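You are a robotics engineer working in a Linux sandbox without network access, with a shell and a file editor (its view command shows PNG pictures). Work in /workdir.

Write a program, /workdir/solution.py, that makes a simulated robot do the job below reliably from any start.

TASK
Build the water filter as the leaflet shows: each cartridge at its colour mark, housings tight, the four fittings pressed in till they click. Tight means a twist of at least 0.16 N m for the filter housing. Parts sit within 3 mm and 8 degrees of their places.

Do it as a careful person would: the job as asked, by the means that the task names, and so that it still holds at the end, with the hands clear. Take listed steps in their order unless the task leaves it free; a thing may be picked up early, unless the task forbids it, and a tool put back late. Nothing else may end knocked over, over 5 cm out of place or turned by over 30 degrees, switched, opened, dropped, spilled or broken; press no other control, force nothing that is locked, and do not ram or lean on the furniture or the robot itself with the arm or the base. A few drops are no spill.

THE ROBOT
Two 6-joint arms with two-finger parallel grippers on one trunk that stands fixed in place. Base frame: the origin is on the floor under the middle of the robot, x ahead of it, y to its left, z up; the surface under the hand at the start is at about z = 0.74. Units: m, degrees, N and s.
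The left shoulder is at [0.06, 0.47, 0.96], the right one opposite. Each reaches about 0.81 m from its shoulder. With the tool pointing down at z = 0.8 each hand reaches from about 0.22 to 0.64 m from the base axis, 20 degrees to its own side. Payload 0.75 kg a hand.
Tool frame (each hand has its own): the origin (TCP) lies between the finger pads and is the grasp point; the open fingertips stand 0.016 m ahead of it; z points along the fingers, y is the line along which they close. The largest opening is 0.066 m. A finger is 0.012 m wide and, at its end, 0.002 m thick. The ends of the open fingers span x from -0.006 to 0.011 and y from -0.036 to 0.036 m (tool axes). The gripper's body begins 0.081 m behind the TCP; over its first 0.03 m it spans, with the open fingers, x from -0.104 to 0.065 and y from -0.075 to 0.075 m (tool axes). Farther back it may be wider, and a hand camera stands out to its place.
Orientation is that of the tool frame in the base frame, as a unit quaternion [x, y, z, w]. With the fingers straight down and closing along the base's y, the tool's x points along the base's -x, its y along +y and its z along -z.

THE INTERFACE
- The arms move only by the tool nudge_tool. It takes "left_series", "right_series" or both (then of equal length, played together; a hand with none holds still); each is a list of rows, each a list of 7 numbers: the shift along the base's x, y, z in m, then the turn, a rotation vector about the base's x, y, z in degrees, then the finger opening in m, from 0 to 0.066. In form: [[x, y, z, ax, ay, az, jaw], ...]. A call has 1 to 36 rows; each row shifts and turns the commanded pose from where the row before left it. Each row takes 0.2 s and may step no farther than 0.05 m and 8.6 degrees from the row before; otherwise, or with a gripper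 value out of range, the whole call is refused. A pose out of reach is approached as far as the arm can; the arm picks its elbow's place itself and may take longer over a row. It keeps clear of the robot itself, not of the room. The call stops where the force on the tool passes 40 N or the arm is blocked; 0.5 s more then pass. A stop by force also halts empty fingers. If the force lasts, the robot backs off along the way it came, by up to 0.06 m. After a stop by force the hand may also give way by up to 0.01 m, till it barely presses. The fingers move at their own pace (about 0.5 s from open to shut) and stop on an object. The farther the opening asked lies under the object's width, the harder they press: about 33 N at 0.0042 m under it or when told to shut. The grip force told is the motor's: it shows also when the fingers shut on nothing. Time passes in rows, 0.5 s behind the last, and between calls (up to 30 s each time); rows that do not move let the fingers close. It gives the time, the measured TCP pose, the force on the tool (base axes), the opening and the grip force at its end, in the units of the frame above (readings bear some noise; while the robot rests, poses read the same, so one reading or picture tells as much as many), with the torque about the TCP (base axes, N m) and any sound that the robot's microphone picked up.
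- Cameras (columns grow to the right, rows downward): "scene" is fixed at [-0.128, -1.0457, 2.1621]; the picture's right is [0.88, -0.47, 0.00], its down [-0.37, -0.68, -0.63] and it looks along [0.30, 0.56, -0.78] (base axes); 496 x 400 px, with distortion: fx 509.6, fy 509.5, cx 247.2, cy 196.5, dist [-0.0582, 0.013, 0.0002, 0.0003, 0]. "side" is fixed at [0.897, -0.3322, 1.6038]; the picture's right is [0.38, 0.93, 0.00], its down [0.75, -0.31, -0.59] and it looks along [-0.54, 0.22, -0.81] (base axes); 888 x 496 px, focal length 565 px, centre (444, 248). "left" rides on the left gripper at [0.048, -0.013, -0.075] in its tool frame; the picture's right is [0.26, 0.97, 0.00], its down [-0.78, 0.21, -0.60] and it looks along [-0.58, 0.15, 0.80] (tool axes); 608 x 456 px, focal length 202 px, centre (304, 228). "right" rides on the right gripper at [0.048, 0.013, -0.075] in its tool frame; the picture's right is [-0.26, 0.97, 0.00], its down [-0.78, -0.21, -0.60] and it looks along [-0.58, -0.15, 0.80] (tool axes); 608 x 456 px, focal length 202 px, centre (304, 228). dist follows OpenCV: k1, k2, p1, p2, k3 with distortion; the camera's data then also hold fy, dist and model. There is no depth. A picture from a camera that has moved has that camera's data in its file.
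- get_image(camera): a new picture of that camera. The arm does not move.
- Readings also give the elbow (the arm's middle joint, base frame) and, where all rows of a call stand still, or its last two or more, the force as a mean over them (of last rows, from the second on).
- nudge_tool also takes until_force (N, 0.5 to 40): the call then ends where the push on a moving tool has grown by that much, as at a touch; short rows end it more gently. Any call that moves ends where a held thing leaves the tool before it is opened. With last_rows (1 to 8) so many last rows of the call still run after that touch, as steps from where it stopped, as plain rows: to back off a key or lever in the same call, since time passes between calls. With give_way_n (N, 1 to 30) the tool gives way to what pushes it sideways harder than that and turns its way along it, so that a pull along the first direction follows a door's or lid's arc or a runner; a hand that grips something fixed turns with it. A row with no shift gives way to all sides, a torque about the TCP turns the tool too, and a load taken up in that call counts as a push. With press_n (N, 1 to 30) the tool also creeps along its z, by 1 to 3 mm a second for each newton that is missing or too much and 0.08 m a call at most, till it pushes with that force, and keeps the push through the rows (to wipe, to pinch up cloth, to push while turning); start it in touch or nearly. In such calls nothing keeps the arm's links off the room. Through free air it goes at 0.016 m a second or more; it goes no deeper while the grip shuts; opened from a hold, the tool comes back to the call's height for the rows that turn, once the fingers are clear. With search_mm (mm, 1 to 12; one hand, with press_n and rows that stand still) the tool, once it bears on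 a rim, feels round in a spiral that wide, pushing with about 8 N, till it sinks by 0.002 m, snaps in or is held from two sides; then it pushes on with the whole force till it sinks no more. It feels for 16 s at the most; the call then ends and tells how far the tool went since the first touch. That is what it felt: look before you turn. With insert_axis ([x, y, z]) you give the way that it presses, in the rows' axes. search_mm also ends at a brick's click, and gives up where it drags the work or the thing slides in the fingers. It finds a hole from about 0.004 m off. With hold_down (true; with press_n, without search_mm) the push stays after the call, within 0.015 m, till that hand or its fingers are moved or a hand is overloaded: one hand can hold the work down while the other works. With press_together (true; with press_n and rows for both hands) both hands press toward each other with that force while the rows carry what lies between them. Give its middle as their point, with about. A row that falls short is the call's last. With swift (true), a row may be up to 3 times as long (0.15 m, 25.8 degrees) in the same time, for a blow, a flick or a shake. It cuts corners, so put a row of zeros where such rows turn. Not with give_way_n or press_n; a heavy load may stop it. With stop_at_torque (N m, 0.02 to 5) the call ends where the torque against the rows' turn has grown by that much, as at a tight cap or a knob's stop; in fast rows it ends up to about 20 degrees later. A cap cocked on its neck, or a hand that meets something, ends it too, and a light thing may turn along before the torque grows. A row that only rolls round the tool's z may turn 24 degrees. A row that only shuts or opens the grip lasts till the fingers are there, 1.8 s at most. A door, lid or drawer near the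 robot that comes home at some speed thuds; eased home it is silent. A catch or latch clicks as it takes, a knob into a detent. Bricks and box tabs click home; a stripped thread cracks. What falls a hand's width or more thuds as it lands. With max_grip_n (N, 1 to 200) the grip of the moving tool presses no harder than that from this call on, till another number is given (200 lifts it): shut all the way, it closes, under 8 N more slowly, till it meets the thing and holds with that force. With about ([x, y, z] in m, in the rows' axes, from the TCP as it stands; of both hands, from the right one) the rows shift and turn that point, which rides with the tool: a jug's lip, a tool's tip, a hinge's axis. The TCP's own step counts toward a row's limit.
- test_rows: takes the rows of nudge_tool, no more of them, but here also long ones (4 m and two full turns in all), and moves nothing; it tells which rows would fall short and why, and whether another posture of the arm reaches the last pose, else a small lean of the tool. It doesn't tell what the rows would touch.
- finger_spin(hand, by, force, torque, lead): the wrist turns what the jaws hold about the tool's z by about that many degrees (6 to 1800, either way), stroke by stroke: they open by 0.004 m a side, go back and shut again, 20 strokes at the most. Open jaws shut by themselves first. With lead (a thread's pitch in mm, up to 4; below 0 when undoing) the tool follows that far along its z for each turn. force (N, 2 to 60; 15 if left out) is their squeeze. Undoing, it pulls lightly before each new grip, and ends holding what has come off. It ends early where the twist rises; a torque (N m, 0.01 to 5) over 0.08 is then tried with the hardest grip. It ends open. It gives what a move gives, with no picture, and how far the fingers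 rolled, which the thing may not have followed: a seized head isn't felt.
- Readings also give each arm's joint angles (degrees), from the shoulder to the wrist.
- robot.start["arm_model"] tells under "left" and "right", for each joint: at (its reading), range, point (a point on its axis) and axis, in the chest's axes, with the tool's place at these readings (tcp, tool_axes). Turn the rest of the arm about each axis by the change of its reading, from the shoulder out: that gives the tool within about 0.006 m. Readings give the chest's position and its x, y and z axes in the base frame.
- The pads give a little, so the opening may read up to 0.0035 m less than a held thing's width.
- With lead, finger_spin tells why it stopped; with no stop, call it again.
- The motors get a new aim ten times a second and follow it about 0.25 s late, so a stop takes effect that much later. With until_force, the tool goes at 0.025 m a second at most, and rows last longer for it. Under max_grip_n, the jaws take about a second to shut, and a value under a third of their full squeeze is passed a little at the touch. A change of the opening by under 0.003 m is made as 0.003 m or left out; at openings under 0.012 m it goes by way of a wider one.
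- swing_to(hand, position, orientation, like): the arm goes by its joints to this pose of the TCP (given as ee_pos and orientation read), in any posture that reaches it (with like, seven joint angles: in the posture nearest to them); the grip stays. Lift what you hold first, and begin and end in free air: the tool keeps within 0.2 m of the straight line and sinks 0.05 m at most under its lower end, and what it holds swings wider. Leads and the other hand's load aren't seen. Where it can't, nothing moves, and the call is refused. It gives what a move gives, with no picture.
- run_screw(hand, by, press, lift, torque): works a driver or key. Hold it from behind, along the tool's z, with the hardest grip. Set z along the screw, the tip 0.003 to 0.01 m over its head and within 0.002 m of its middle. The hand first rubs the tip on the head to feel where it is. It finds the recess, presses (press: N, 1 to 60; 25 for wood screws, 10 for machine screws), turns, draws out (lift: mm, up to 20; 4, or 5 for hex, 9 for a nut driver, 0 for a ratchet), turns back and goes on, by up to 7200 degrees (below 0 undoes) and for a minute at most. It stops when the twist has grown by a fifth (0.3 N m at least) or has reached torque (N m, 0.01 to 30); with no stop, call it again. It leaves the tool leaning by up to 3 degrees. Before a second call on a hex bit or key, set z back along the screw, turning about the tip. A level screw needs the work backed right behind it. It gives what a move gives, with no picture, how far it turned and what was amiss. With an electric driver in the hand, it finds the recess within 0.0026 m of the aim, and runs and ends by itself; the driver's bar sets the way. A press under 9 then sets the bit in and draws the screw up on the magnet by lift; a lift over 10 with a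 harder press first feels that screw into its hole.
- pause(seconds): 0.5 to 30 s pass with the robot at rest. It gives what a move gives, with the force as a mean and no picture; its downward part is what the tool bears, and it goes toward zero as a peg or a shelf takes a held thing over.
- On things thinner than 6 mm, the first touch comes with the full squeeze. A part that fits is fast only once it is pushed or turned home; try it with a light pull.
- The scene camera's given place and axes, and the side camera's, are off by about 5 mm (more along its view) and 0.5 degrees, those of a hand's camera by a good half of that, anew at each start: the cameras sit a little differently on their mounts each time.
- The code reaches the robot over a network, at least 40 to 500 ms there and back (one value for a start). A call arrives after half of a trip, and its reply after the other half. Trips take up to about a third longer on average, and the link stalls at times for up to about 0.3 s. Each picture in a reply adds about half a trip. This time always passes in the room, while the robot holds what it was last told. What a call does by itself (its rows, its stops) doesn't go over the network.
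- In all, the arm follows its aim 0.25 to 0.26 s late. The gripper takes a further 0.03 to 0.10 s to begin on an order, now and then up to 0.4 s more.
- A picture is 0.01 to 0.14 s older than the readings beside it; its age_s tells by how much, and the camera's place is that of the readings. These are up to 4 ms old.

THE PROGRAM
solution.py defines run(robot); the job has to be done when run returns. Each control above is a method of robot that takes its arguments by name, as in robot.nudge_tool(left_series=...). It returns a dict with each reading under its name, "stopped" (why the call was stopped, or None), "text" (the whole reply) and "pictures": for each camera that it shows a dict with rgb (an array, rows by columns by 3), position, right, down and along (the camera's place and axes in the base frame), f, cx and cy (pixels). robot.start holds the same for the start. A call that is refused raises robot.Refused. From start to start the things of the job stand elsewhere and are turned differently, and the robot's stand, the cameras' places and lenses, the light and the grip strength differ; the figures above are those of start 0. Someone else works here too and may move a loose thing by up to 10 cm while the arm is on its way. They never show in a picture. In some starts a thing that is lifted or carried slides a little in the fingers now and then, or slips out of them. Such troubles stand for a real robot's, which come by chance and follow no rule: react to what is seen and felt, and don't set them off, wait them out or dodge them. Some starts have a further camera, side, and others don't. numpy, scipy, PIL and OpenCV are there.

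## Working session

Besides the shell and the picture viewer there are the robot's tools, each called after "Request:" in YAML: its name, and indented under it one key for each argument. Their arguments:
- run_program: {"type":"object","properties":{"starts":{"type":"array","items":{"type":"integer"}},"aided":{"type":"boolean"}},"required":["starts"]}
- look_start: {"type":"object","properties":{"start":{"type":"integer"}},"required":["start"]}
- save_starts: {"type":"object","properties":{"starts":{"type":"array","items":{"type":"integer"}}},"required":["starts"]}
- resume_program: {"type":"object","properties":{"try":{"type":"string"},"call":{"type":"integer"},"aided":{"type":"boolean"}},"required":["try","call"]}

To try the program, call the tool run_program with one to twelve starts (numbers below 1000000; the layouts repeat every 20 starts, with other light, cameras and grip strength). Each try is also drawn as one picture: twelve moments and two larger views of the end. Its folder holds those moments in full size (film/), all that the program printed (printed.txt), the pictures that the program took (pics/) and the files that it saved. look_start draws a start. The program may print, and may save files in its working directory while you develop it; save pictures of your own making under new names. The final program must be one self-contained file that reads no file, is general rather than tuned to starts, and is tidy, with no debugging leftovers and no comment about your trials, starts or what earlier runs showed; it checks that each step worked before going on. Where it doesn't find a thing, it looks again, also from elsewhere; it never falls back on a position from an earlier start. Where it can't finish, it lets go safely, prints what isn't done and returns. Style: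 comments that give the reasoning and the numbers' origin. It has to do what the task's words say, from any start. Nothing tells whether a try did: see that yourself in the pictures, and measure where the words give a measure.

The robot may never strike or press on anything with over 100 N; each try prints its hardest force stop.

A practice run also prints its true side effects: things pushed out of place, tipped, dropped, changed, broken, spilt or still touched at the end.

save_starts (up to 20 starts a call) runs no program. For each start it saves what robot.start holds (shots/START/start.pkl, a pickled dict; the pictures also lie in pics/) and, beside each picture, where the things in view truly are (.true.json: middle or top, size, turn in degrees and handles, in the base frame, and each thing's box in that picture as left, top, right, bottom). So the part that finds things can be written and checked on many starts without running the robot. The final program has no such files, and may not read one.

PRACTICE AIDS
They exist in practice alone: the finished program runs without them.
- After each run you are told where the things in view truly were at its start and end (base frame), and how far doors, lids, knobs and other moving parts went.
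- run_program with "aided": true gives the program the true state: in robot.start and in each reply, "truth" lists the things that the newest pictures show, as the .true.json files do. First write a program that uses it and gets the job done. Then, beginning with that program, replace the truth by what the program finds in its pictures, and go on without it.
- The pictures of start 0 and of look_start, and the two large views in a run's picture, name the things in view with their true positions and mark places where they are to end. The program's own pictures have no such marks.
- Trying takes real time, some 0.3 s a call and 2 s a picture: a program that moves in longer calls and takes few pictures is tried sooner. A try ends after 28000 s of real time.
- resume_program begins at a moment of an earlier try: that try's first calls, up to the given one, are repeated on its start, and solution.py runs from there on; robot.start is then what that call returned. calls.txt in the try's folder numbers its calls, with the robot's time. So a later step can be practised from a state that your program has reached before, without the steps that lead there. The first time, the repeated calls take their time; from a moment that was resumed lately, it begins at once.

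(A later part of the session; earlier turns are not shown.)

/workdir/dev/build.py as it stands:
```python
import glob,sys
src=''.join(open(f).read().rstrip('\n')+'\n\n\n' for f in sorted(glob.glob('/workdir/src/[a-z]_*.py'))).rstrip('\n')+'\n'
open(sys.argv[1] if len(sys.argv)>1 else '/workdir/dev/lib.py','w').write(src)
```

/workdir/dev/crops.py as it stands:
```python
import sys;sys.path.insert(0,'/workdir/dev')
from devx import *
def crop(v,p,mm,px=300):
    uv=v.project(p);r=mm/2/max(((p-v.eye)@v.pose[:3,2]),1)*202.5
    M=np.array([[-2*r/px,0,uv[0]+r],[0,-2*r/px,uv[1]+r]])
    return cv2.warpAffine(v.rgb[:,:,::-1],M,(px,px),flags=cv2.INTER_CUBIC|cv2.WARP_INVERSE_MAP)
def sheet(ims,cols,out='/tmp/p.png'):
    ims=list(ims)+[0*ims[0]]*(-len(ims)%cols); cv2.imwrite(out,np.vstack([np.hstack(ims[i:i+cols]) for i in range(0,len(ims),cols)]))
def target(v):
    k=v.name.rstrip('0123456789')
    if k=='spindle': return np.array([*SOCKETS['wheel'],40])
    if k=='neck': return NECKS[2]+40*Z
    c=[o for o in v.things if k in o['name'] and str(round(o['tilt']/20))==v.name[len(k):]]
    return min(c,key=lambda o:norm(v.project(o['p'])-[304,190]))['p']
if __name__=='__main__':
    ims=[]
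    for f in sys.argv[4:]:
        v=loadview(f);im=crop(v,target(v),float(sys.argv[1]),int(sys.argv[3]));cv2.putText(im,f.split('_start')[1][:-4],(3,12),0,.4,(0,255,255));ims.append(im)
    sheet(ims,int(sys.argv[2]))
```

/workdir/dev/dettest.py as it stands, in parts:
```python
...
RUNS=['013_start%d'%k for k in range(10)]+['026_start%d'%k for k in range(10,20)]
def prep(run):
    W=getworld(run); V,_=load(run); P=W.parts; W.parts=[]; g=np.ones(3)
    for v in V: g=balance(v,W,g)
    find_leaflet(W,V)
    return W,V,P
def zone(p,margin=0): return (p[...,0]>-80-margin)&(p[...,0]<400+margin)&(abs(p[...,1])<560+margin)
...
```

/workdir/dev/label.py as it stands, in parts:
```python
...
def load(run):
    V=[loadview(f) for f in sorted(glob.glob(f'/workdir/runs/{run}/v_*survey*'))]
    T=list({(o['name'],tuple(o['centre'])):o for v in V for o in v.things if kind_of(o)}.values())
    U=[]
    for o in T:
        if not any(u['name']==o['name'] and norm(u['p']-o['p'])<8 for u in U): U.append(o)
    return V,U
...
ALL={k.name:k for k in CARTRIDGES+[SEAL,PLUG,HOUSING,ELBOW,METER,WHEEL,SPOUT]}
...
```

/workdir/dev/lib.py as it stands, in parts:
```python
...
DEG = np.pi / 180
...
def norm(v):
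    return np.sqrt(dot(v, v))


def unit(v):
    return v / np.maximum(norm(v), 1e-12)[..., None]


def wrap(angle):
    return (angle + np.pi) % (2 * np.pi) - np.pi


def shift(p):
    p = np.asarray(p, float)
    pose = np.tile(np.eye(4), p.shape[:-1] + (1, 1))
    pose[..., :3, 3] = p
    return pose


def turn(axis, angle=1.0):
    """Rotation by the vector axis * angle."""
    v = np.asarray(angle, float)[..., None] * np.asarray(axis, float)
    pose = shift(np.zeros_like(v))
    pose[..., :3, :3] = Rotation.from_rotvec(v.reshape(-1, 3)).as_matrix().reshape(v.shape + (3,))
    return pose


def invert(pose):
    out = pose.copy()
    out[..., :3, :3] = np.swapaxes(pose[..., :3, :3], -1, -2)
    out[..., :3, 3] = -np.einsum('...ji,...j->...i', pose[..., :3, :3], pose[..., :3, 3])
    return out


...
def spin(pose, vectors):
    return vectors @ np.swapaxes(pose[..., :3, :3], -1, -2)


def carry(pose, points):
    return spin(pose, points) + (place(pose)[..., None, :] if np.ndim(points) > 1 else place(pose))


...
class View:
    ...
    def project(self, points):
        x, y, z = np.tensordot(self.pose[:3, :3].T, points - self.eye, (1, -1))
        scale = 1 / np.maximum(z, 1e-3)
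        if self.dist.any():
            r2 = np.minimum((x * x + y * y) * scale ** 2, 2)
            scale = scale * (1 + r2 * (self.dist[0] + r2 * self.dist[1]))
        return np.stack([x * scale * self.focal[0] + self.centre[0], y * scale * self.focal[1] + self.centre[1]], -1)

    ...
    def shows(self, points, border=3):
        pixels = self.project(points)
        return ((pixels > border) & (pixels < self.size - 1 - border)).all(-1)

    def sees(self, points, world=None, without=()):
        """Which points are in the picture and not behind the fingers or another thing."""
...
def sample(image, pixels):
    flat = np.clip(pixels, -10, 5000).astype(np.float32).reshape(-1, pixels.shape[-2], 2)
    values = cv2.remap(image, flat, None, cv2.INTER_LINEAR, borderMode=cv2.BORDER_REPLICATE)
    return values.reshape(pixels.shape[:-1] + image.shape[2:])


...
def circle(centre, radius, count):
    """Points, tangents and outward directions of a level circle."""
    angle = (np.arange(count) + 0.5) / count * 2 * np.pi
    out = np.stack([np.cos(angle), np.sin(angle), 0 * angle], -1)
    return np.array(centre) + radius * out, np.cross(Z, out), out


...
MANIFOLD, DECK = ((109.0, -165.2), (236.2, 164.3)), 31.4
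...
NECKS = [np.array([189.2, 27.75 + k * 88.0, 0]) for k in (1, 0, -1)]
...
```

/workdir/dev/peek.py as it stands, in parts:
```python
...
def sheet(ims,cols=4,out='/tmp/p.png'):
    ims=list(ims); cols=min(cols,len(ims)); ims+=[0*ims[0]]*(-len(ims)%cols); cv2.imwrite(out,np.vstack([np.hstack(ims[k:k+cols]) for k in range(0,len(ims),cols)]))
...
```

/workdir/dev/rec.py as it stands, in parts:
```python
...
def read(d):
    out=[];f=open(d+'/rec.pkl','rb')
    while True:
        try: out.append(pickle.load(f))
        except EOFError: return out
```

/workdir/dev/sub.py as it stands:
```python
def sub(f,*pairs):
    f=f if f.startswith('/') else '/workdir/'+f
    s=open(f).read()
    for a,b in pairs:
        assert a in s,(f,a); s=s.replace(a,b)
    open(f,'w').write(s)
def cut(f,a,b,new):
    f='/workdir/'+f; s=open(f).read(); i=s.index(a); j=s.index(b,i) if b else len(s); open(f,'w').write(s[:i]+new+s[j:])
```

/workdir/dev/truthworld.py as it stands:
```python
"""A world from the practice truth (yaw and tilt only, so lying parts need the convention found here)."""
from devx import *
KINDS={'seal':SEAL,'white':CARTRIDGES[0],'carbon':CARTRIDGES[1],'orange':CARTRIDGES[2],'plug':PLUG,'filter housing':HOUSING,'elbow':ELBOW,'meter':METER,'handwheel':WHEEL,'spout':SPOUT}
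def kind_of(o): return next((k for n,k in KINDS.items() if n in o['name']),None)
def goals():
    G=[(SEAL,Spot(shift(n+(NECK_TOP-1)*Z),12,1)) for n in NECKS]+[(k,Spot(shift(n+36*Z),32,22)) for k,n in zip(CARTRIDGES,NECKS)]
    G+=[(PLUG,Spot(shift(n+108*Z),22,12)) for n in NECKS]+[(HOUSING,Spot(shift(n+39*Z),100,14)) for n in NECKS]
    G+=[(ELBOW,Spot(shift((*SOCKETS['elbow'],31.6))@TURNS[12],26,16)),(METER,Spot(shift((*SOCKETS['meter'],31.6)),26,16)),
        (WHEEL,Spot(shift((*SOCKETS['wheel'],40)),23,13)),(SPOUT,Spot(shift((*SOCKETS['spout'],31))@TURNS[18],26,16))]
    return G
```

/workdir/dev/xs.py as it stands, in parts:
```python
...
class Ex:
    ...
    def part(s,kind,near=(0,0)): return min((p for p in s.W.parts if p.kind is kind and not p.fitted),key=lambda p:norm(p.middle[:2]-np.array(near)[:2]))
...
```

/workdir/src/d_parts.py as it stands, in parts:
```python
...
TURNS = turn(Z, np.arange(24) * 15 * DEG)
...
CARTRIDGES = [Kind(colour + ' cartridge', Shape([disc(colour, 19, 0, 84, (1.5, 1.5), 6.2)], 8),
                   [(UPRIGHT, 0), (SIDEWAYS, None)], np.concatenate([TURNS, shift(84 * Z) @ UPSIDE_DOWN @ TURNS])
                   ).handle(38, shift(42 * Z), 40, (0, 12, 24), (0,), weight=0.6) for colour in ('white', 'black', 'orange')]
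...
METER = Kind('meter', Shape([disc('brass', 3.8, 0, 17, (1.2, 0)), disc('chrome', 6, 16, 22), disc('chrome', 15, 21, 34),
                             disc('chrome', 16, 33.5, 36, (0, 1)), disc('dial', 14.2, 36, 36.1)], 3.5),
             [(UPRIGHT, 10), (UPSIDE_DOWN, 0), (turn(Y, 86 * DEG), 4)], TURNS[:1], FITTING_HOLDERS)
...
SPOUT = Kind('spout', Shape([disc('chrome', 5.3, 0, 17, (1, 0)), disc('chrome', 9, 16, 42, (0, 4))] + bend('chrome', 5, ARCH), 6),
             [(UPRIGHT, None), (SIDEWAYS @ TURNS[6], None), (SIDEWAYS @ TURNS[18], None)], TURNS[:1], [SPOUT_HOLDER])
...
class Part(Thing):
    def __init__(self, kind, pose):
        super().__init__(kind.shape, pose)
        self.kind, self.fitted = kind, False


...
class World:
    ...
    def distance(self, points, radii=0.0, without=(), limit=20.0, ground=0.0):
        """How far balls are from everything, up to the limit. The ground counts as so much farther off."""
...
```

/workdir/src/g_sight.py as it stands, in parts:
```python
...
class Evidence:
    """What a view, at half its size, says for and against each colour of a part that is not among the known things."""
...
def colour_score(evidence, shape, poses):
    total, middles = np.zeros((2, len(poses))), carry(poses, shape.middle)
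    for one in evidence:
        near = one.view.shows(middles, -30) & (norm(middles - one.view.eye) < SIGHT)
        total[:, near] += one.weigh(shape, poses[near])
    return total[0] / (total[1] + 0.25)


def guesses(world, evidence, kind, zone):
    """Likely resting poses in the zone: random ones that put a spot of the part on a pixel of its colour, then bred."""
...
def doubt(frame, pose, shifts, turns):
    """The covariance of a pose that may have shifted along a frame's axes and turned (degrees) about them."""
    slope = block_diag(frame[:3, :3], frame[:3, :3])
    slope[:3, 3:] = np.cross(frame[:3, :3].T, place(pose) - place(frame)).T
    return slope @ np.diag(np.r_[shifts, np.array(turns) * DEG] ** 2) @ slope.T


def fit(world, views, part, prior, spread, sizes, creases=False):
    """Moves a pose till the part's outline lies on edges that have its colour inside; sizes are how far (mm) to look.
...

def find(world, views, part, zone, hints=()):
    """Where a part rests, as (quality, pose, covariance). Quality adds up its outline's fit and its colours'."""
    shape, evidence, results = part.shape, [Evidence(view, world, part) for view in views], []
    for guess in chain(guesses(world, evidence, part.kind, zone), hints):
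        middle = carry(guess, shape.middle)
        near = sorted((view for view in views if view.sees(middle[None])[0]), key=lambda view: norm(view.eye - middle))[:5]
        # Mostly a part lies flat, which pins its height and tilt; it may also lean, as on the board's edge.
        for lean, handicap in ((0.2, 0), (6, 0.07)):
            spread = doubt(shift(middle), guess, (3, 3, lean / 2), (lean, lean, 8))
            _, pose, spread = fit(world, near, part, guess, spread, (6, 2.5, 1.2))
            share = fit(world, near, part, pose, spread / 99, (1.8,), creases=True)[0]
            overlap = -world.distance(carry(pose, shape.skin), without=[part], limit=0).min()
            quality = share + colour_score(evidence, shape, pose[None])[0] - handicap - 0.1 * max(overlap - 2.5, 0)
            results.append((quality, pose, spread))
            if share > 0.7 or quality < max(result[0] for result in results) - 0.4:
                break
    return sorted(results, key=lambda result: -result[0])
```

View /workdir/start0/pics/000_side.png

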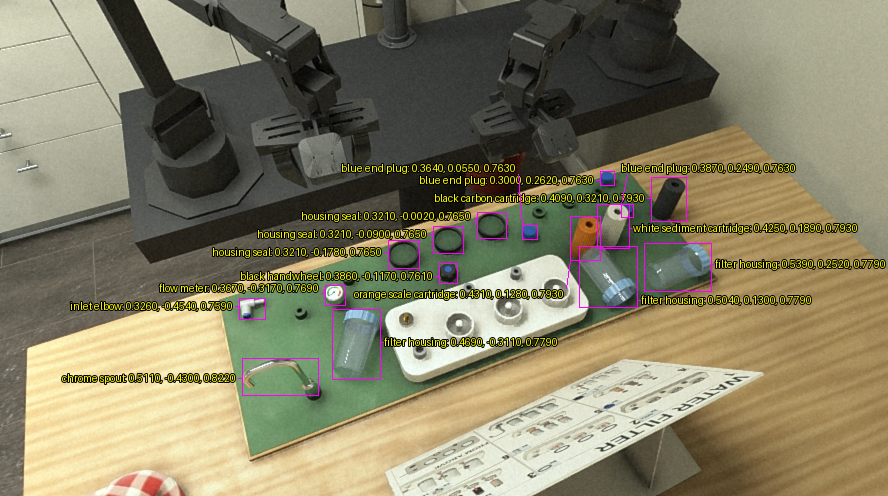

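```bash
cd /workdir && cat dev/label.py dev/peek.py dev/sheet.py && ls runs | tail -40 | tr '\n' ' ' && ls runs/026_start10 && cat runs/026_start10/log.txt && df -h /workdir | tail -1
```

```text
"""True poses (truth + plain edge fit) for the survey runs, and labelled colours."""
import sys;sys.path.insert(0,'/workdir/dev')
from crops import *
from truthworld import kind_of
def doubt(frame,pose,shifts,turns):
    s=np.zeros((6,6)); s[:3,:3]=s[3:,3:]=frame[:3,:3]; s[:3,3:]=np.cross(frame[:3,:3].T,place(pose)-place(frame)).T
    return s@np.diag(np.r_[shifts,np.array(turns)*DEG]**2)@s.T
def plainfit(W,part,V,spread,stages):
    prior=pose=part.pose
    for span,widths in stages:
        R=[]
        for v in V:
            p,al,out,col=part.shape.outline(carry(invert(pose),v.eye)); P=carry(pose,p); ok=v.sees(P,W,[part])
            if ok.sum()<5: continue
            pix,n,gain=v.across(P[ok],spin(pose,al[ok]),spin(pose,out[ok])); steps,c=profiles(v.image,pix,n,span)
            R.append((*peaks(steps,norm(2*gaussian_filter1d(np.sqrt(c),1.5,axis=1,order=1))/.05),np.c_[gain,np.cross(P[ok]-place(pose),gain)]))
        if not R: return 0,pose
        s,x,I,m=align(*map(np.concatenate,zip(*R)),difference(prior,pose),spread,widths); pose=moved(pose,x)
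    return m.mean(),pose
def load(run):
    V=[loadview(f) for f in sorted(glob.glob(f'/workdir/runs/{run}/v_*survey*'))]
    T=list({(o['name'],tuple(o['centre'])):o for v in V for o in v.things if kind_of(o)}.values())
    U=[]
    for o in T:
        if not any(u['name']==o['name'] and norm(u['p']-o['p'])<8 for u in U): U.append(o)
    return V,U
def trueworld(run):
    V,T=load(run); n,(W0,A,ts)=pickle.load(open(f'/workdir/runs/{run}/ck_cal.pkl','rb')); W=World(ts)
    for o in T:
        k=kind_of(o); o['p']=o['p']+[.45,-.45,0]
        part=Part(k,shift(o['p'])@turn(Z,o['yaw']*DEG)@turn(Y,o['tilt']*DEG)@shift(-k.shape.middle)); part.o=o
        if o['tilt'] in (0,180) or k is SPOUT: W.parts.append(part)
        o['part']=part
    for o in T:
        part=o['part'];k=part.kind
        if part in W.parts: continue
        near=sorted([v for v in V if v.sees(o['p'][None])[0]],key=lambda v:norm(v.eye-o['p']))[:4]
        C=[shift(o['p'])@turn(Z,y*DEG)@turn(Y,o['tilt']*DEG)@turn(Z,s*DEG)@shift(-k.shape.middle) for y in range(0,360,12) for s in ((90,-90) if k is ELBOW else (0,))]
        res=[]
        for c in C: part.pose=c; res.append(plainfit(W,part,near,doubt(shift(o['p']),c,[.4]*3,[.4,.4,6]),[(5,(2,1))]))
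        res.sort(key=lambda t:-t[0]); part.pose=res[0][1]; m,part.pose=plainfit(W,part,near,doubt(shift(o['p']),part.pose,[.4]*3,[.4,.4,6]),[(3,(1,))]*2)
        print(run,k.name,o['tilt'],'%.2f'%m,end='; '); W.parts.append(part)
    print(len(W.parts)); return [(p.kind.name,p.pose) for p in W.parts],ts
ALL={k.name:k for k in CARTRIDGES+[SEAL,PLUG,HOUSING,ELBOW,METER,WHEEL,SPOUT]}
def getworld(run):
    P,ts=pickle.load(open(f'/workdir/runs/{run}/true.pkl','rb')); W=World(ts); W.parts=[Part(ALL[n],p) for n,p in P]; return W
if __name__=='__main__':
    for run in sys.argv[1:]: pickle.dump(trueworld(run),open(f'/workdir/runs/{run}/true.pkl','wb'))
"""peek.py RUN x,y,z radius [name filter]: crops round a point from the kept views."""
import sys;sys.path.insert(0,'/workdir/dev')
from devx import *
def crop(v,p,r,size=360):
    c=v.project(p); d=norm(p-v.eye); z=unit(p-v.eye); x=unit(np.cross(v.pose[:3,1],z)); y=np.cross(z,x); g=np.linspace(-r,r,size)
    P=p+g[None,:,None]*x+g[:,None,None]*y; im=cv2.remap(v.rgb,v.project(P).astype(np.float32),None,cv2.INTER_CUBIC)
    return np.ascontiguousarray(im[...,::-1]),lambda Q:((((Q-v.eye)*(d/dot(Q-v.eye,z))[...,None])@np.c_[x,y])/r+1)*(size-1)/2
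def sheet(ims,cols=4,out='/tmp/p.png'):
    ims=list(ims); cols=min(cols,len(ims)); ims+=[0*ims[0]]*(-len(ims)%cols); cv2.imwrite(out,np.vstack([np.hstack(ims[k:k+cols]) for k in range(0,len(ims),cols)]))
if __name__=='__main__':
    ims=[]
    for f in sorted(glob.glob(sys.argv[1]+'/v_*'+(sys.argv[4] if len(sys.argv)>4 else '')+'*')):
        v=loadview(f); p=place(v.tool)+v.tool[:3,2]*15 if sys.argv[2]=='t' else np.array(eval(sys.argv[2]),float)
        im,_=crop(v,p,float(sys.argv[3])); cv2.putText(im,f.split('/v_')[1][:-4],(3,14),0,.5,(0,255,255)); ims.append(im)
    sheet(ims)
import sys
from PIL import Image, ImageDraw
# usage: sheet.py out cols scale files...
out,cols,sc=sys.argv[1],int(sys.argv[2]),float(sys.argv[3]); fs=sys.argv[4:]
ims=[Image.open(f).convert('RGB') for f in fs]
w,h=int(ims[0].width*sc),int(ims[0].height*sc)
W=Image.new('RGB',(w*cols,h*((len(ims)+cols-1)//cols)))
for i,(im,f) in enumerate(zip(ims,fs)):
    im=im.resize((w,h),Image.LANCZOS); ImageDraw.Draw(im).text((3,3),f.split('/')[-1],fill=(255,255,0))
    W.paste(im,((i%cols)*w,(i//cols)*h))
W.save(out)
009_start16 009_start2 010_start7 011_start7 012_start7 013_start0 013_start1 013_start2 013_start3 013_start4 013_start5 013_start6 013_start7 013_start8 013_start9 014_start7 015_start7 016_start7 017_start7 018_start7 019_start7 020_start0 020_start3 020_start7 021_start7 022_start7 023_start7 024_start7 025_start7 026_start10 026_start11 026_start12 026_start13 026_start14 026_start15 026_start16 026_start17 026_start18 026_start19 027_start14 calls.txt
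ck_cal.pkl
det.pkl
film
film.png
log.txt
pics
printed.txt
rec.pkl
solution.py
true.pkl
v_008_surveyl.pkl
v_010_surveyl.pkl
v_012_surveyl.pkl
v_014_surveyl.pkl
v_016_surveyl.pkl
v_018_surveyl.pkl
v_020_surveyl.pkl
v_022_surveyl.pkl
v_025_surveyr.pkl
v_027_surveyr.pkl
v_029_surveyr.pkl
v_031_surveyr.pkl
v_033_surveyr.pkl
v_035_surveyr.pkl
v_037_surveyr.pkl
v_039_surveyr.pkl
left share 0.86 fing 0.91
right share 0.85 fing 0.97
#8 t15 l err [-0.8 -0.6 0.2] [0.1 -0.5 -0.3] lag[-0.2 0.7 -0.6 -0.1 0.1 0.3] F[-4 5 -2] Tz0.05 w65.9 g0 0 share 0.84 fing 0.87
#10 t18 l err [-1.6 -0.4 -2] [0.2 0.2 -0.4] lag[-0.2 0.4 0.5 0.2 -0.2 -0.5] F[1 -2 2] Tz0.01 w65.9 g0 0 share 0.80 fing 0.96
#12 t24 l err [0.3 0.8 -0.9] [0.2 -0 -0.1] lag[0.2 -0.6 -0.4 -0.3 0.1 0.3] F[-0 -0 -2] Tz0.07 w65.9 g0 0 share 0.91 fing 0.75
#14 t28 l err [0.2 0.3 0.9] [-0.1 -0.1 0.1] lag[0.2 0.6 0.4 -0 -0.1 -0.3] F[0 -1 2] Tz-0.07 w65.9 g0 0 share 0.88 fing 0.98
#16 t33 l err [0.3 0.3 -2.7] [0.2 0.1 -0] lag[0.2 -0.8 -0.5 0.1 0.2 -0.3] F[0 -0 -2] Tz-0.03 w65.9 g0 0 share 0.73 fing 0.98
#18 t37 l err [0.8 0.4 -1.9] [0 0.1 0] lag[0.1 -0.8 0.5 0.2 0.2 0.2] F[6 -3 0] Tz0.08 w65.9 g0 0 share 0.71 fing 0.96
#20 t41 l err [1.1 -0.6 1.7] [-0.1 -0.1 -0] lag[-0.2 -0.5 0.7 -0.1 -0 -0.3] F[4 -2 -0] Tz-0.07 w65.9 g0 0 share 0.79 fing 0.94
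#22 t45 l err [-0.6 0.3 -0.8] [-0 -0 0.5] lag[-0.1 0.6 -0.7 -0.2 0.2 0.9] F[-2 3 -1] Tz0.04 w65.9 g0 0 share 0.71 fing 0.97
#25 t52 r err [-1.6 1.4 -0.5] [-0.1 -0 -0] lag[0.1 0.4 -0.3 -0 -0.1 -0.1] F[-3 -2 -1] Tz-0.05 w65.9 g0 0 share 0.77 fing 0.87
#27 t55 r err [-0.7 -1.3 -0.7] [-0.1 0.3 0.2] lag[0.3 0.5 0.3 -0.1 -0.2 0.5] F[0 0 2] Tz0.00 w65.9 g0 0 share 0.70 fing 0.81
#29 t60 r err [0.1 -0.3 0.2] [-0 -0 0.2] lag[-0.3 -0.6 -0.2 0.2 -0.2 -0.2] F[-0 0 -2] Tz-0.02 w65.9 g0 0 share 0.85 fing 0.58
#31 t65 r err [-0.5 -2.3 -2.3] [0.1 0.2 -0.2] lag[0 0.4 0.1 -0.7 -0.1 1] F[-1 0 2] Tz0.01 w65.9 g0 0 share 0.75 fing 0.83
#33 t70 r err [-0.3 -1.3 0.7] [-0.3 0 -0.1] lag[-0.2 0.6 -0.3 0.1 -0.1 0.1] F[-4 -2 0] Tz0.02 w65.9 g0 0 share 0.89 fing 0.98
#35 t74 r err [0.5 -0.7 -0.8] [-0 -0 0.2] lag[-0 -0.6 0.4 -0.3 0.2 0.2] F[5 1 -0] Tz-0.05 w65.9 g0 0 share 0.68 fing 0.95
#37 t78 r err [0 -1.2 1.3] [0 -0.2 -0.4] lag[-0 -0.2 0.3 0 0.1 0.1] F[3 -0 0] Tz0.05 w65.9 g0 0 share 0.96 fing 0.96
#39 t82 r err [-0.3 0.6 0.6] [0.3 -0.4 -0.3] lag[0.2 -0 0.2 -0.1 0.2 -0.4] F[3 1 0] Tz-0.05 w65.9 g0 0 share 0.74 fing 0.96
slip [0.14 0.   0.  ] [0.08 0.09 0.03]
CHECKPOINT cal 40
/dev/vda        252G  2.8G   79G   4% /
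```

```bash
cd /workdir && cp -r src bak/src_c5 && python3 - <<'E'
import sys; sys.path.insert(0,'dev')
from sub import *
cut('src/g_sight.py','def find(world, views, part, zone','\0','') if False else None
s=open('src/g_sight.py').read()
i=s.index('def find(world, views, part, zone')
s=s[:i]+'''def judge(world, evidence, part, guess, spread, sizes):
    """Fits a part near a guess. Gives (quality, pose, covariance); quality adds up its outline's fit and its colours'."""
    middle = carry(guess, part.shape.middle)
    views = sorted((one.view for one in evidence if one.view.shows(middle, -30)), key=lambda view: norm(view.eye - middle))[:5]
    _, pose, spread = fit(world, views, part, guess, spread, sizes)
    share = fit(world, views, part, pose, spread / 99, (1.8,), creases=True)[0]
    overlap = -world.distance(carry(pose, part.shape.skin), without=[part], limit=0).min()
    return share + colour_score(evidence, part.shape, pose[None])[0] - 0.1 * max(overlap - 2.5, 0), pose, spread


def find(world, views, part, zone):
    """The best judged of the poses in which a part may rest in the zone or stand in a holder."""
    evidence, best = [Evidence(view, world, part) for view in views], (-1, part.pose, part.spread)
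    standing = [shift((x, y, 0)) @ yaw @ turn(Y, 3.5 * DEG) for x, y, _ in part.kind.holders
                for yaw in TURNS[::1 if part.kind is SPOUT else 99] if zone(np.array([x, y, 0]))]
    for guess in chain(guesses(world, evidence, part.kind, zone), standing):
        # Mostly a part lies flat, which pins its height and tilt; it may also lean, as on the board's edge.
        for lean, handicap in ((0.2, 0), (6, 0.07)):
            spread = doubt(shift(carry(guess, part.shape.middle)), guess, (3, 3, lean / 2), (lean, lean, 8))
            quality, pose, spread = judge(world, evidence, part, guess, spread, (6, 2.5, 1.2))
            if quality - handicap > best[0]:
                best = quality - handicap, pose, spread
            if quality > 1.2 or quality < best[0] - 0.4:
                break
    return best


def read_dial(world, views, meter):
    """Turns the meter about its axis till its scale's arcs fit. Gives how well they do, from 0 to 1."""
    ring = circle((0, 0, 36.1), 10.7, 180)[0]
    angle = wrap(np.arctan2(ring[:, 1], ring[:, 0])) / DEG                # 0 is the dial's top
    arcs = np.select([np.abs(angle[:, None]) > 132, angle[:, None] > -30, angle[:, None] > -78],
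                     [(0, 0), (-0.5, -0.3), (0.1, -0.7)], (0.7, 0))      # tints: blank, green, yellow, red
    turned = np.stack([np.roll(arcs - arcs.mean(0), k, axis=0) for k in range(180)])
    score, total = np.zeros(180), 1e-6
    for view in views:
        eye = carry(invert(meter.pose), view.eye) - 36 * Z
        seen = view.sees(carry(meter.pose, ring), world, [meter])
        if unit(eye)[2] > 0.3 and seen.mean() > 0.7:
            points = ring * np.linspace((0.85, 0.85, 1), (1.15, 1.15, 1), 5)[:, None]
            tints = sample(view.tints, view.project(carry(meter.pose, points.reshape(-1, 3)).reshape(points.shape))).mean(0)[:, :2]
            tints = (tints - tints[seen].mean(0)) * seen[:, None]
            weight = unit(eye)[2] / norm(eye) ** 3
            score += weight * np.einsum('knc,nc->k', turned, tints) / np.linalg.norm(turned[0]) / np.linalg.norm(tints)
            total += weight
    if score.max() / total > 0.6:
        meter.pose = meter.pose @ turn(Z, score.argmax() * 2 * DEG)
    return score.max() / total


def read_marks(world, views):
    """The kinds of cartridge for the necks, by the coloured squares on the manifold's front; None if unclear."""
    tints = []
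    for neck in NECKS:
        square = carry(world.manifold, np.array([(MANIFOLD[0][0], neck[1] + 26 + y, 16.5 + z) for y in (-2, 2) for z in (-2, 2)]))
        seen = [sample(view.tints, view.project(square)[None])[0].mean(0) for view in views
                if view.sees(square, world).all() and unit(square[0] - view.eye)[0] > 0.15 and norm(square[0] - view.eye) < 400]
        if not seen:
            return None
        tints.append(np.median(seen, axis=0))
    red, blue, bright = np.array(tints).T
    orange = np.argmax(red - blue)
    black, white = sorted({0, 1, 2} - {orange}, key=lambda k: bright[k])
    if np.ptp(red - blue) < 0.4 or bright[white] - bright[black] < 0.3:
        return None
    return [CARTRIDGES[[white, black, orange].index(k)] for k in range(3)]
'''
open('src/g_sight.py','w').write(s)
sub('src/d_parts.py',("        self.kind, self.fitted = kind, False\n","        self.kind, self.spread, self.quality, self.fitted = kind, np.eye(6), -1.0, False\n"))
E
python3 dev/build.py && cat > dev/dialtest.py <<'E'
from dettest import *
for k in sys.argv[1:]:
    run=RUNS[int(k)]; W,V,P=prep(run); W.parts=[Part(ALL[n],p) for n,p in pickle.load(open('/workdir/runs/%s/det.pkl'%run,'rb'))]
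    m=[p for p in W.parts if p.kind is METER][0]; s=read_dial(W,V,m); o=[o for v in V for o in v.things if 'meter' in o['name']][0]
    print(k,'%.2f'%s,'err %.1f'%(wrap(np.arctan2(m.pose[1,0],m.pose[0,0])-(o['yaw']+90)*DEG)/DEG),o['tilt'],[c.name[:3] for c in read_marks(W,V) or []],flush=True)
E
cd dev && time sh par dialtest.py $(seq 0 19); cat par
```

```text
0 0.09 err -177.0 0 ['whi', 'bla', 'ora']
2 0.13 err -178.9 0 ['whi', 'bla', 'ora']
4 0.10 err 120.1 0 ['whi', 'bla', 'ora']
6 0.10 err 153.1 0 ['whi', 'bla', 'ora']
8 0.09 err -4.4 0 ['whi', 'bla', 'ora']
10 0.14 err -15.7 0 []
12 0.08 err 137.2 0 ['whi', 'bla', 'ora']
14 0.07 err 114.9 0 ['whi', 'bla', 'ora']
16 0.00 err 106.8 180 ['whi', 'bla', 'ora']
18 0.08 err 62.2 0 ['whi', 'bla', 'ora']
1 0.11 err -94.5 0 ['whi', 'bla', 'ora']
3 0.21 err -127.2 0 ['whi', 'bla', 'ora']
5 0.11 err 125.0 0 ['whi', 'bla', 'ora']
7 0.10 err -159.4 0 ['whi', 'bla', 'ora']
9 0.16 err 113.2 0 ['whi', 'bla', 'ora']
11 0.13 err -141.7 0 ['whi', 'bla', 'ora']
13 0.09 err -96.6 0 ['whi', 'bla', 'ora']
15 0.05 err -84.7 0 ['whi', 'bla', 'ora']
17 0.09 err 162.6 0 ['whi', 'bla', 'ora']
19 0.06 err 128.5 0 ['whi', 'bla', 'ora']
#!/bin/sh
# par script.py a b c ... : splits the arguments over two processes
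s=$1; shift; A=""; B=""; i=0
for x in "$@"; do if [ $((i%2)) = 0 ]; then A="$A $x"; else B="$B $x"; fi; i=$((i+1)); done
export OMP_NUM_THREADS=1 OPENBLAS_NUM_THREADS=1
cd /workdir/dev; python3 $s $A > /tmp/parA 2>&1 & python3 $s $B > /tmp/parB 2>&1; wait; cat /tmp/parA /tmp/parB
real	0m9.629s
user	0m16.656s
sys	0m1.045s
```

```bash
cd /workdir/dev && cat > /tmp/d.py <<'E'
import sys;sys.path.insert(0,'/workdir/dev')
from dettest import *
from peek import sheet
ims=[]
for k in (0,3,10,15):
    run=RUNS[k]; W,V,P=prep(run); W.parts=[Part(ALL[n],p) for n,p in pickle.load(open('/workdir/runs/%s/det.pkl'%run,'rb'))]
    m=[p for p in W.parts if p.kind is METER][0]; o=[o for v in V for o in v.things if 'meter' in o['name']][0]
    c=carry(m.pose,36.1*Z); near=sorted([v for v in V if v.sees(c[None])[0]],key=lambda v:norm(v.eye-c))[:2]
    for v in near:
        g=np.linspace(-18,18,240); Pp=c+spin(turn(Z,(o['yaw']+90)*DEG),-g[:,None,None]*X-g[None,:,None]*Y)
        ims.append(cv2.remap(v.rgb,v.project(Pp).astype(np.float32),None,cv2.INTER_CUBIC)[...,::-1])
    ring=carry(shift(c)@turn(Z,(o['yaw']+90)*DEG),circle((0,0,0),10.7,12)[0]); print(k,int(norm(near[0].eye-c)),sample(near[0].tints,near[0].project(ring)[None])[0][:,:2].T)
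    if k==10:
        for neck in NECKS:
            sq=np.array([[109,neck[1]+26,16.5]]); print([(sample(v.tints,v.project(sq)[None])[0,0].round(1).tolist(),round(unit(sq[0]-v.eye)[0],2)) for v in V if v.sees(sq,W).all() and unit(sq[0]-v.eye)[0]>.15])
sheet(ims)
E
python3 /tmp/d.py
```

```text
0 266 [[-0.33 -0.3  -0.23 -0.28 -0.15  0.03  0.03  0.22  0.6   0.29  0.13 -0.36]
 [-0.41 -0.39 -0.3  -0.34 -0.22 -0.03 -0.03 -0.06 -0.17 -0.44 -0.63 -0.48]]
3 212 [[-0.47 -0.52 -0.54 -0.51 -0.13  0.03  0.03  0.19  0.98  0.43  0.21 -0.4 ]
 [-0.56 -0.59 -0.58 -0.56 -0.24 -0.09 -0.08 -0.09 -0.24 -0.71 -0.89 -0.51]]
10 241 [[-0.17 -0.2  -0.2  -0.24  0.02  0.02  0.02  0.14  0.25  0.06  0.   -0.15]
 [-0.18 -0.22 -0.22 -0.25 -0.07 -0.07 -0.07 -0.04 -0.04 -0.18 -0.23 -0.2 ]]
[([0.0, -0.10000000149011612, -0.5], np.float64(0.42)), ([0.0, -0.20000000298023224, -0.6000000238418579], np.float64(0.16)), ([0.0, -0.10000000149011612, -0.5], np.float64(0.48)), ([0.0, -0.10000000149011612, -0.5], np.float64(0.35))]
[([0.0, -0.20000000298023224, -1.2000000476837158], np.float64(0.39)), ([-0.0, -0.20000000298023224, -1.7999999523162842], np.float64(0.47)), ([0.5, -0.800000011920929, -1.0], np.float64(0.42)), ([0.0, -0.20000000298023224, -1.2999999523162842], np.float64(0.36)), ([-0.0, -0.20000000298023224, -1.7999999523162842], np.float64(0.42)), ([-0.0, -0.20000000298023224, -0.699999988079071], np.float64(0.16)), ([-0.0, -0.20000000298023224, -1.0], np.float64(0.16))]
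[([0.20000000298023224, -0.20000000298023224, -0.699999988079071], np.float64(0.34)), ([0.5, -0.699999988079071, -1.100000023841858], np.float64(0.41)), ([0.30000001192092896, -0.30000001192092896, -1.2000000476837158], np.float64(0.4)), ([0.5, -0.8999999761581421, -1.2999999523162842], np.float64(0.48)), ([0.10000000149011612, -0.20000000298023224, -0.800000011920929], np.float64(0.18))]
15 260 [[ 0.08  0.06  0.06  0.05  0.03  0.05  0.05  0.07  0.19  0.25  0.15 -0.05]
 [-0.15 -0.07 -0.09 -0.19 -0.2  -0.13 -0.04 -0.07 -0.14 -0.23 -0.33 -0.24]]
```

View /tmp/p.png

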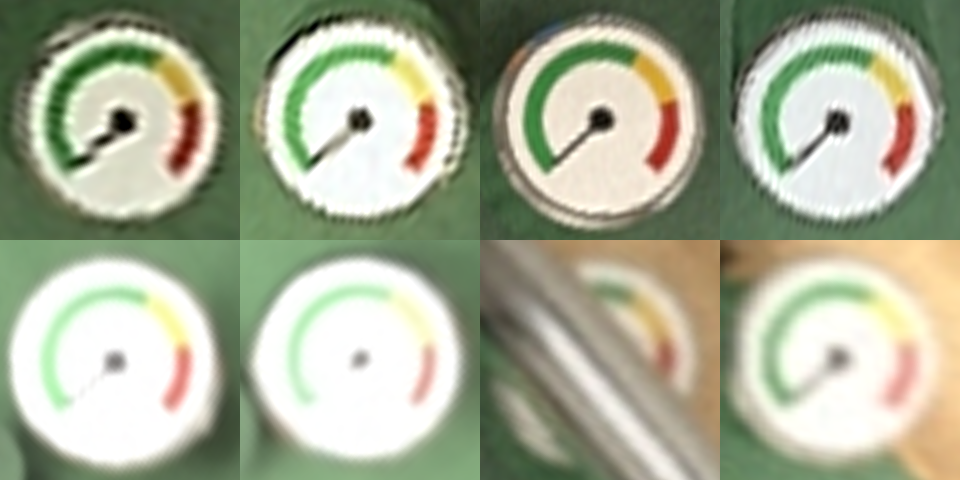

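```bash
cd /workdir && python3 - <<'E'
import sys; sys.path.insert(0,'dev')
from sub import *
sub('src/g_sight.py',("weight = unit(eye)[2] / norm(eye) ** 3","weight = unit(eye)[2] * (200 / norm(eye)) ** 3"),
("""        seen = [sample(view.tints, view.project(square)[None])[0].mean(0) for view in views
                if view.sees(square, world).all() and unit(square[0] - view.eye)[0] > 0.15 and norm(square[0] - view.eye) < 400]
        if not seen:
            return None
        tints.append(np.median(seen, axis=0))
""","""        sizes = np.array([np.ptp(view.project(square), axis=0).prod() * view.sees(square, world).all()
                          * (unit(square[0] - view.eye)[0] > 0.25) for view in views])
        best = [views[k] for k in np.argsort(-sizes)[:3] if sizes[k] > 0]
        if not best:
            return None
        tints.append(np.median([sample(view.tints, view.project(square)[None])[0].mean(0) for view in best], axis=0))
"""))
E
python3 dev/build.py; cd dev;  sh par dialtest.py $(seq 0 19) | sort -n
```

```text
0 0.92 err 1.0 0 ['whi', 'bla', 'ora']
1 0.89 err 1.5 0 ['whi', 'bla', 'ora']
2 0.93 err 1.1 0 ['whi', 'bla', 'ora']
3 0.95 err 0.8 0 ['whi', 'bla', 'ora']
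4 0.95 err 0.1 0 ['whi', 'bla', 'ora']
5 0.73 err 3.0 0 ['whi', 'bla', 'ora']
6 0.93 err 1.1 0 ['whi', 'bla', 'ora']
7 0.93 err 0.6 0 ['whi', 'bla', 'ora']
8 0.89 err 1.6 0 ['whi', 'bla', 'ora']
9 0.91 err 1.2 0 ['whi', 'bla', 'ora']
10 0.89 err 0.3 0 ['whi', 'bla', 'ora']
11 0.89 err 0.3 0 ['whi', 'bla', 'ora']
12 0.60 err 137.2 0 ['whi', 'bla', 'ora']
13 0.89 err 1.4 0 ['whi', 'bla', 'ora']
14 0.95 err 0.9 0 ['whi', 'bla', 'ora']
15 0.84 err 3.3 0 ['whi', 'bla', 'ora']
16 0.00 err 106.8 180 ['whi', 'bla', 'ora']
17 0.90 err 0.6 0 ['whi', 'bla', 'ora']
18 0.68 err 4.2 0 ['whi', 'bla', 'ora']
19 0.48 err 128.5 0 ['whi', 'bla', 'ora']
```

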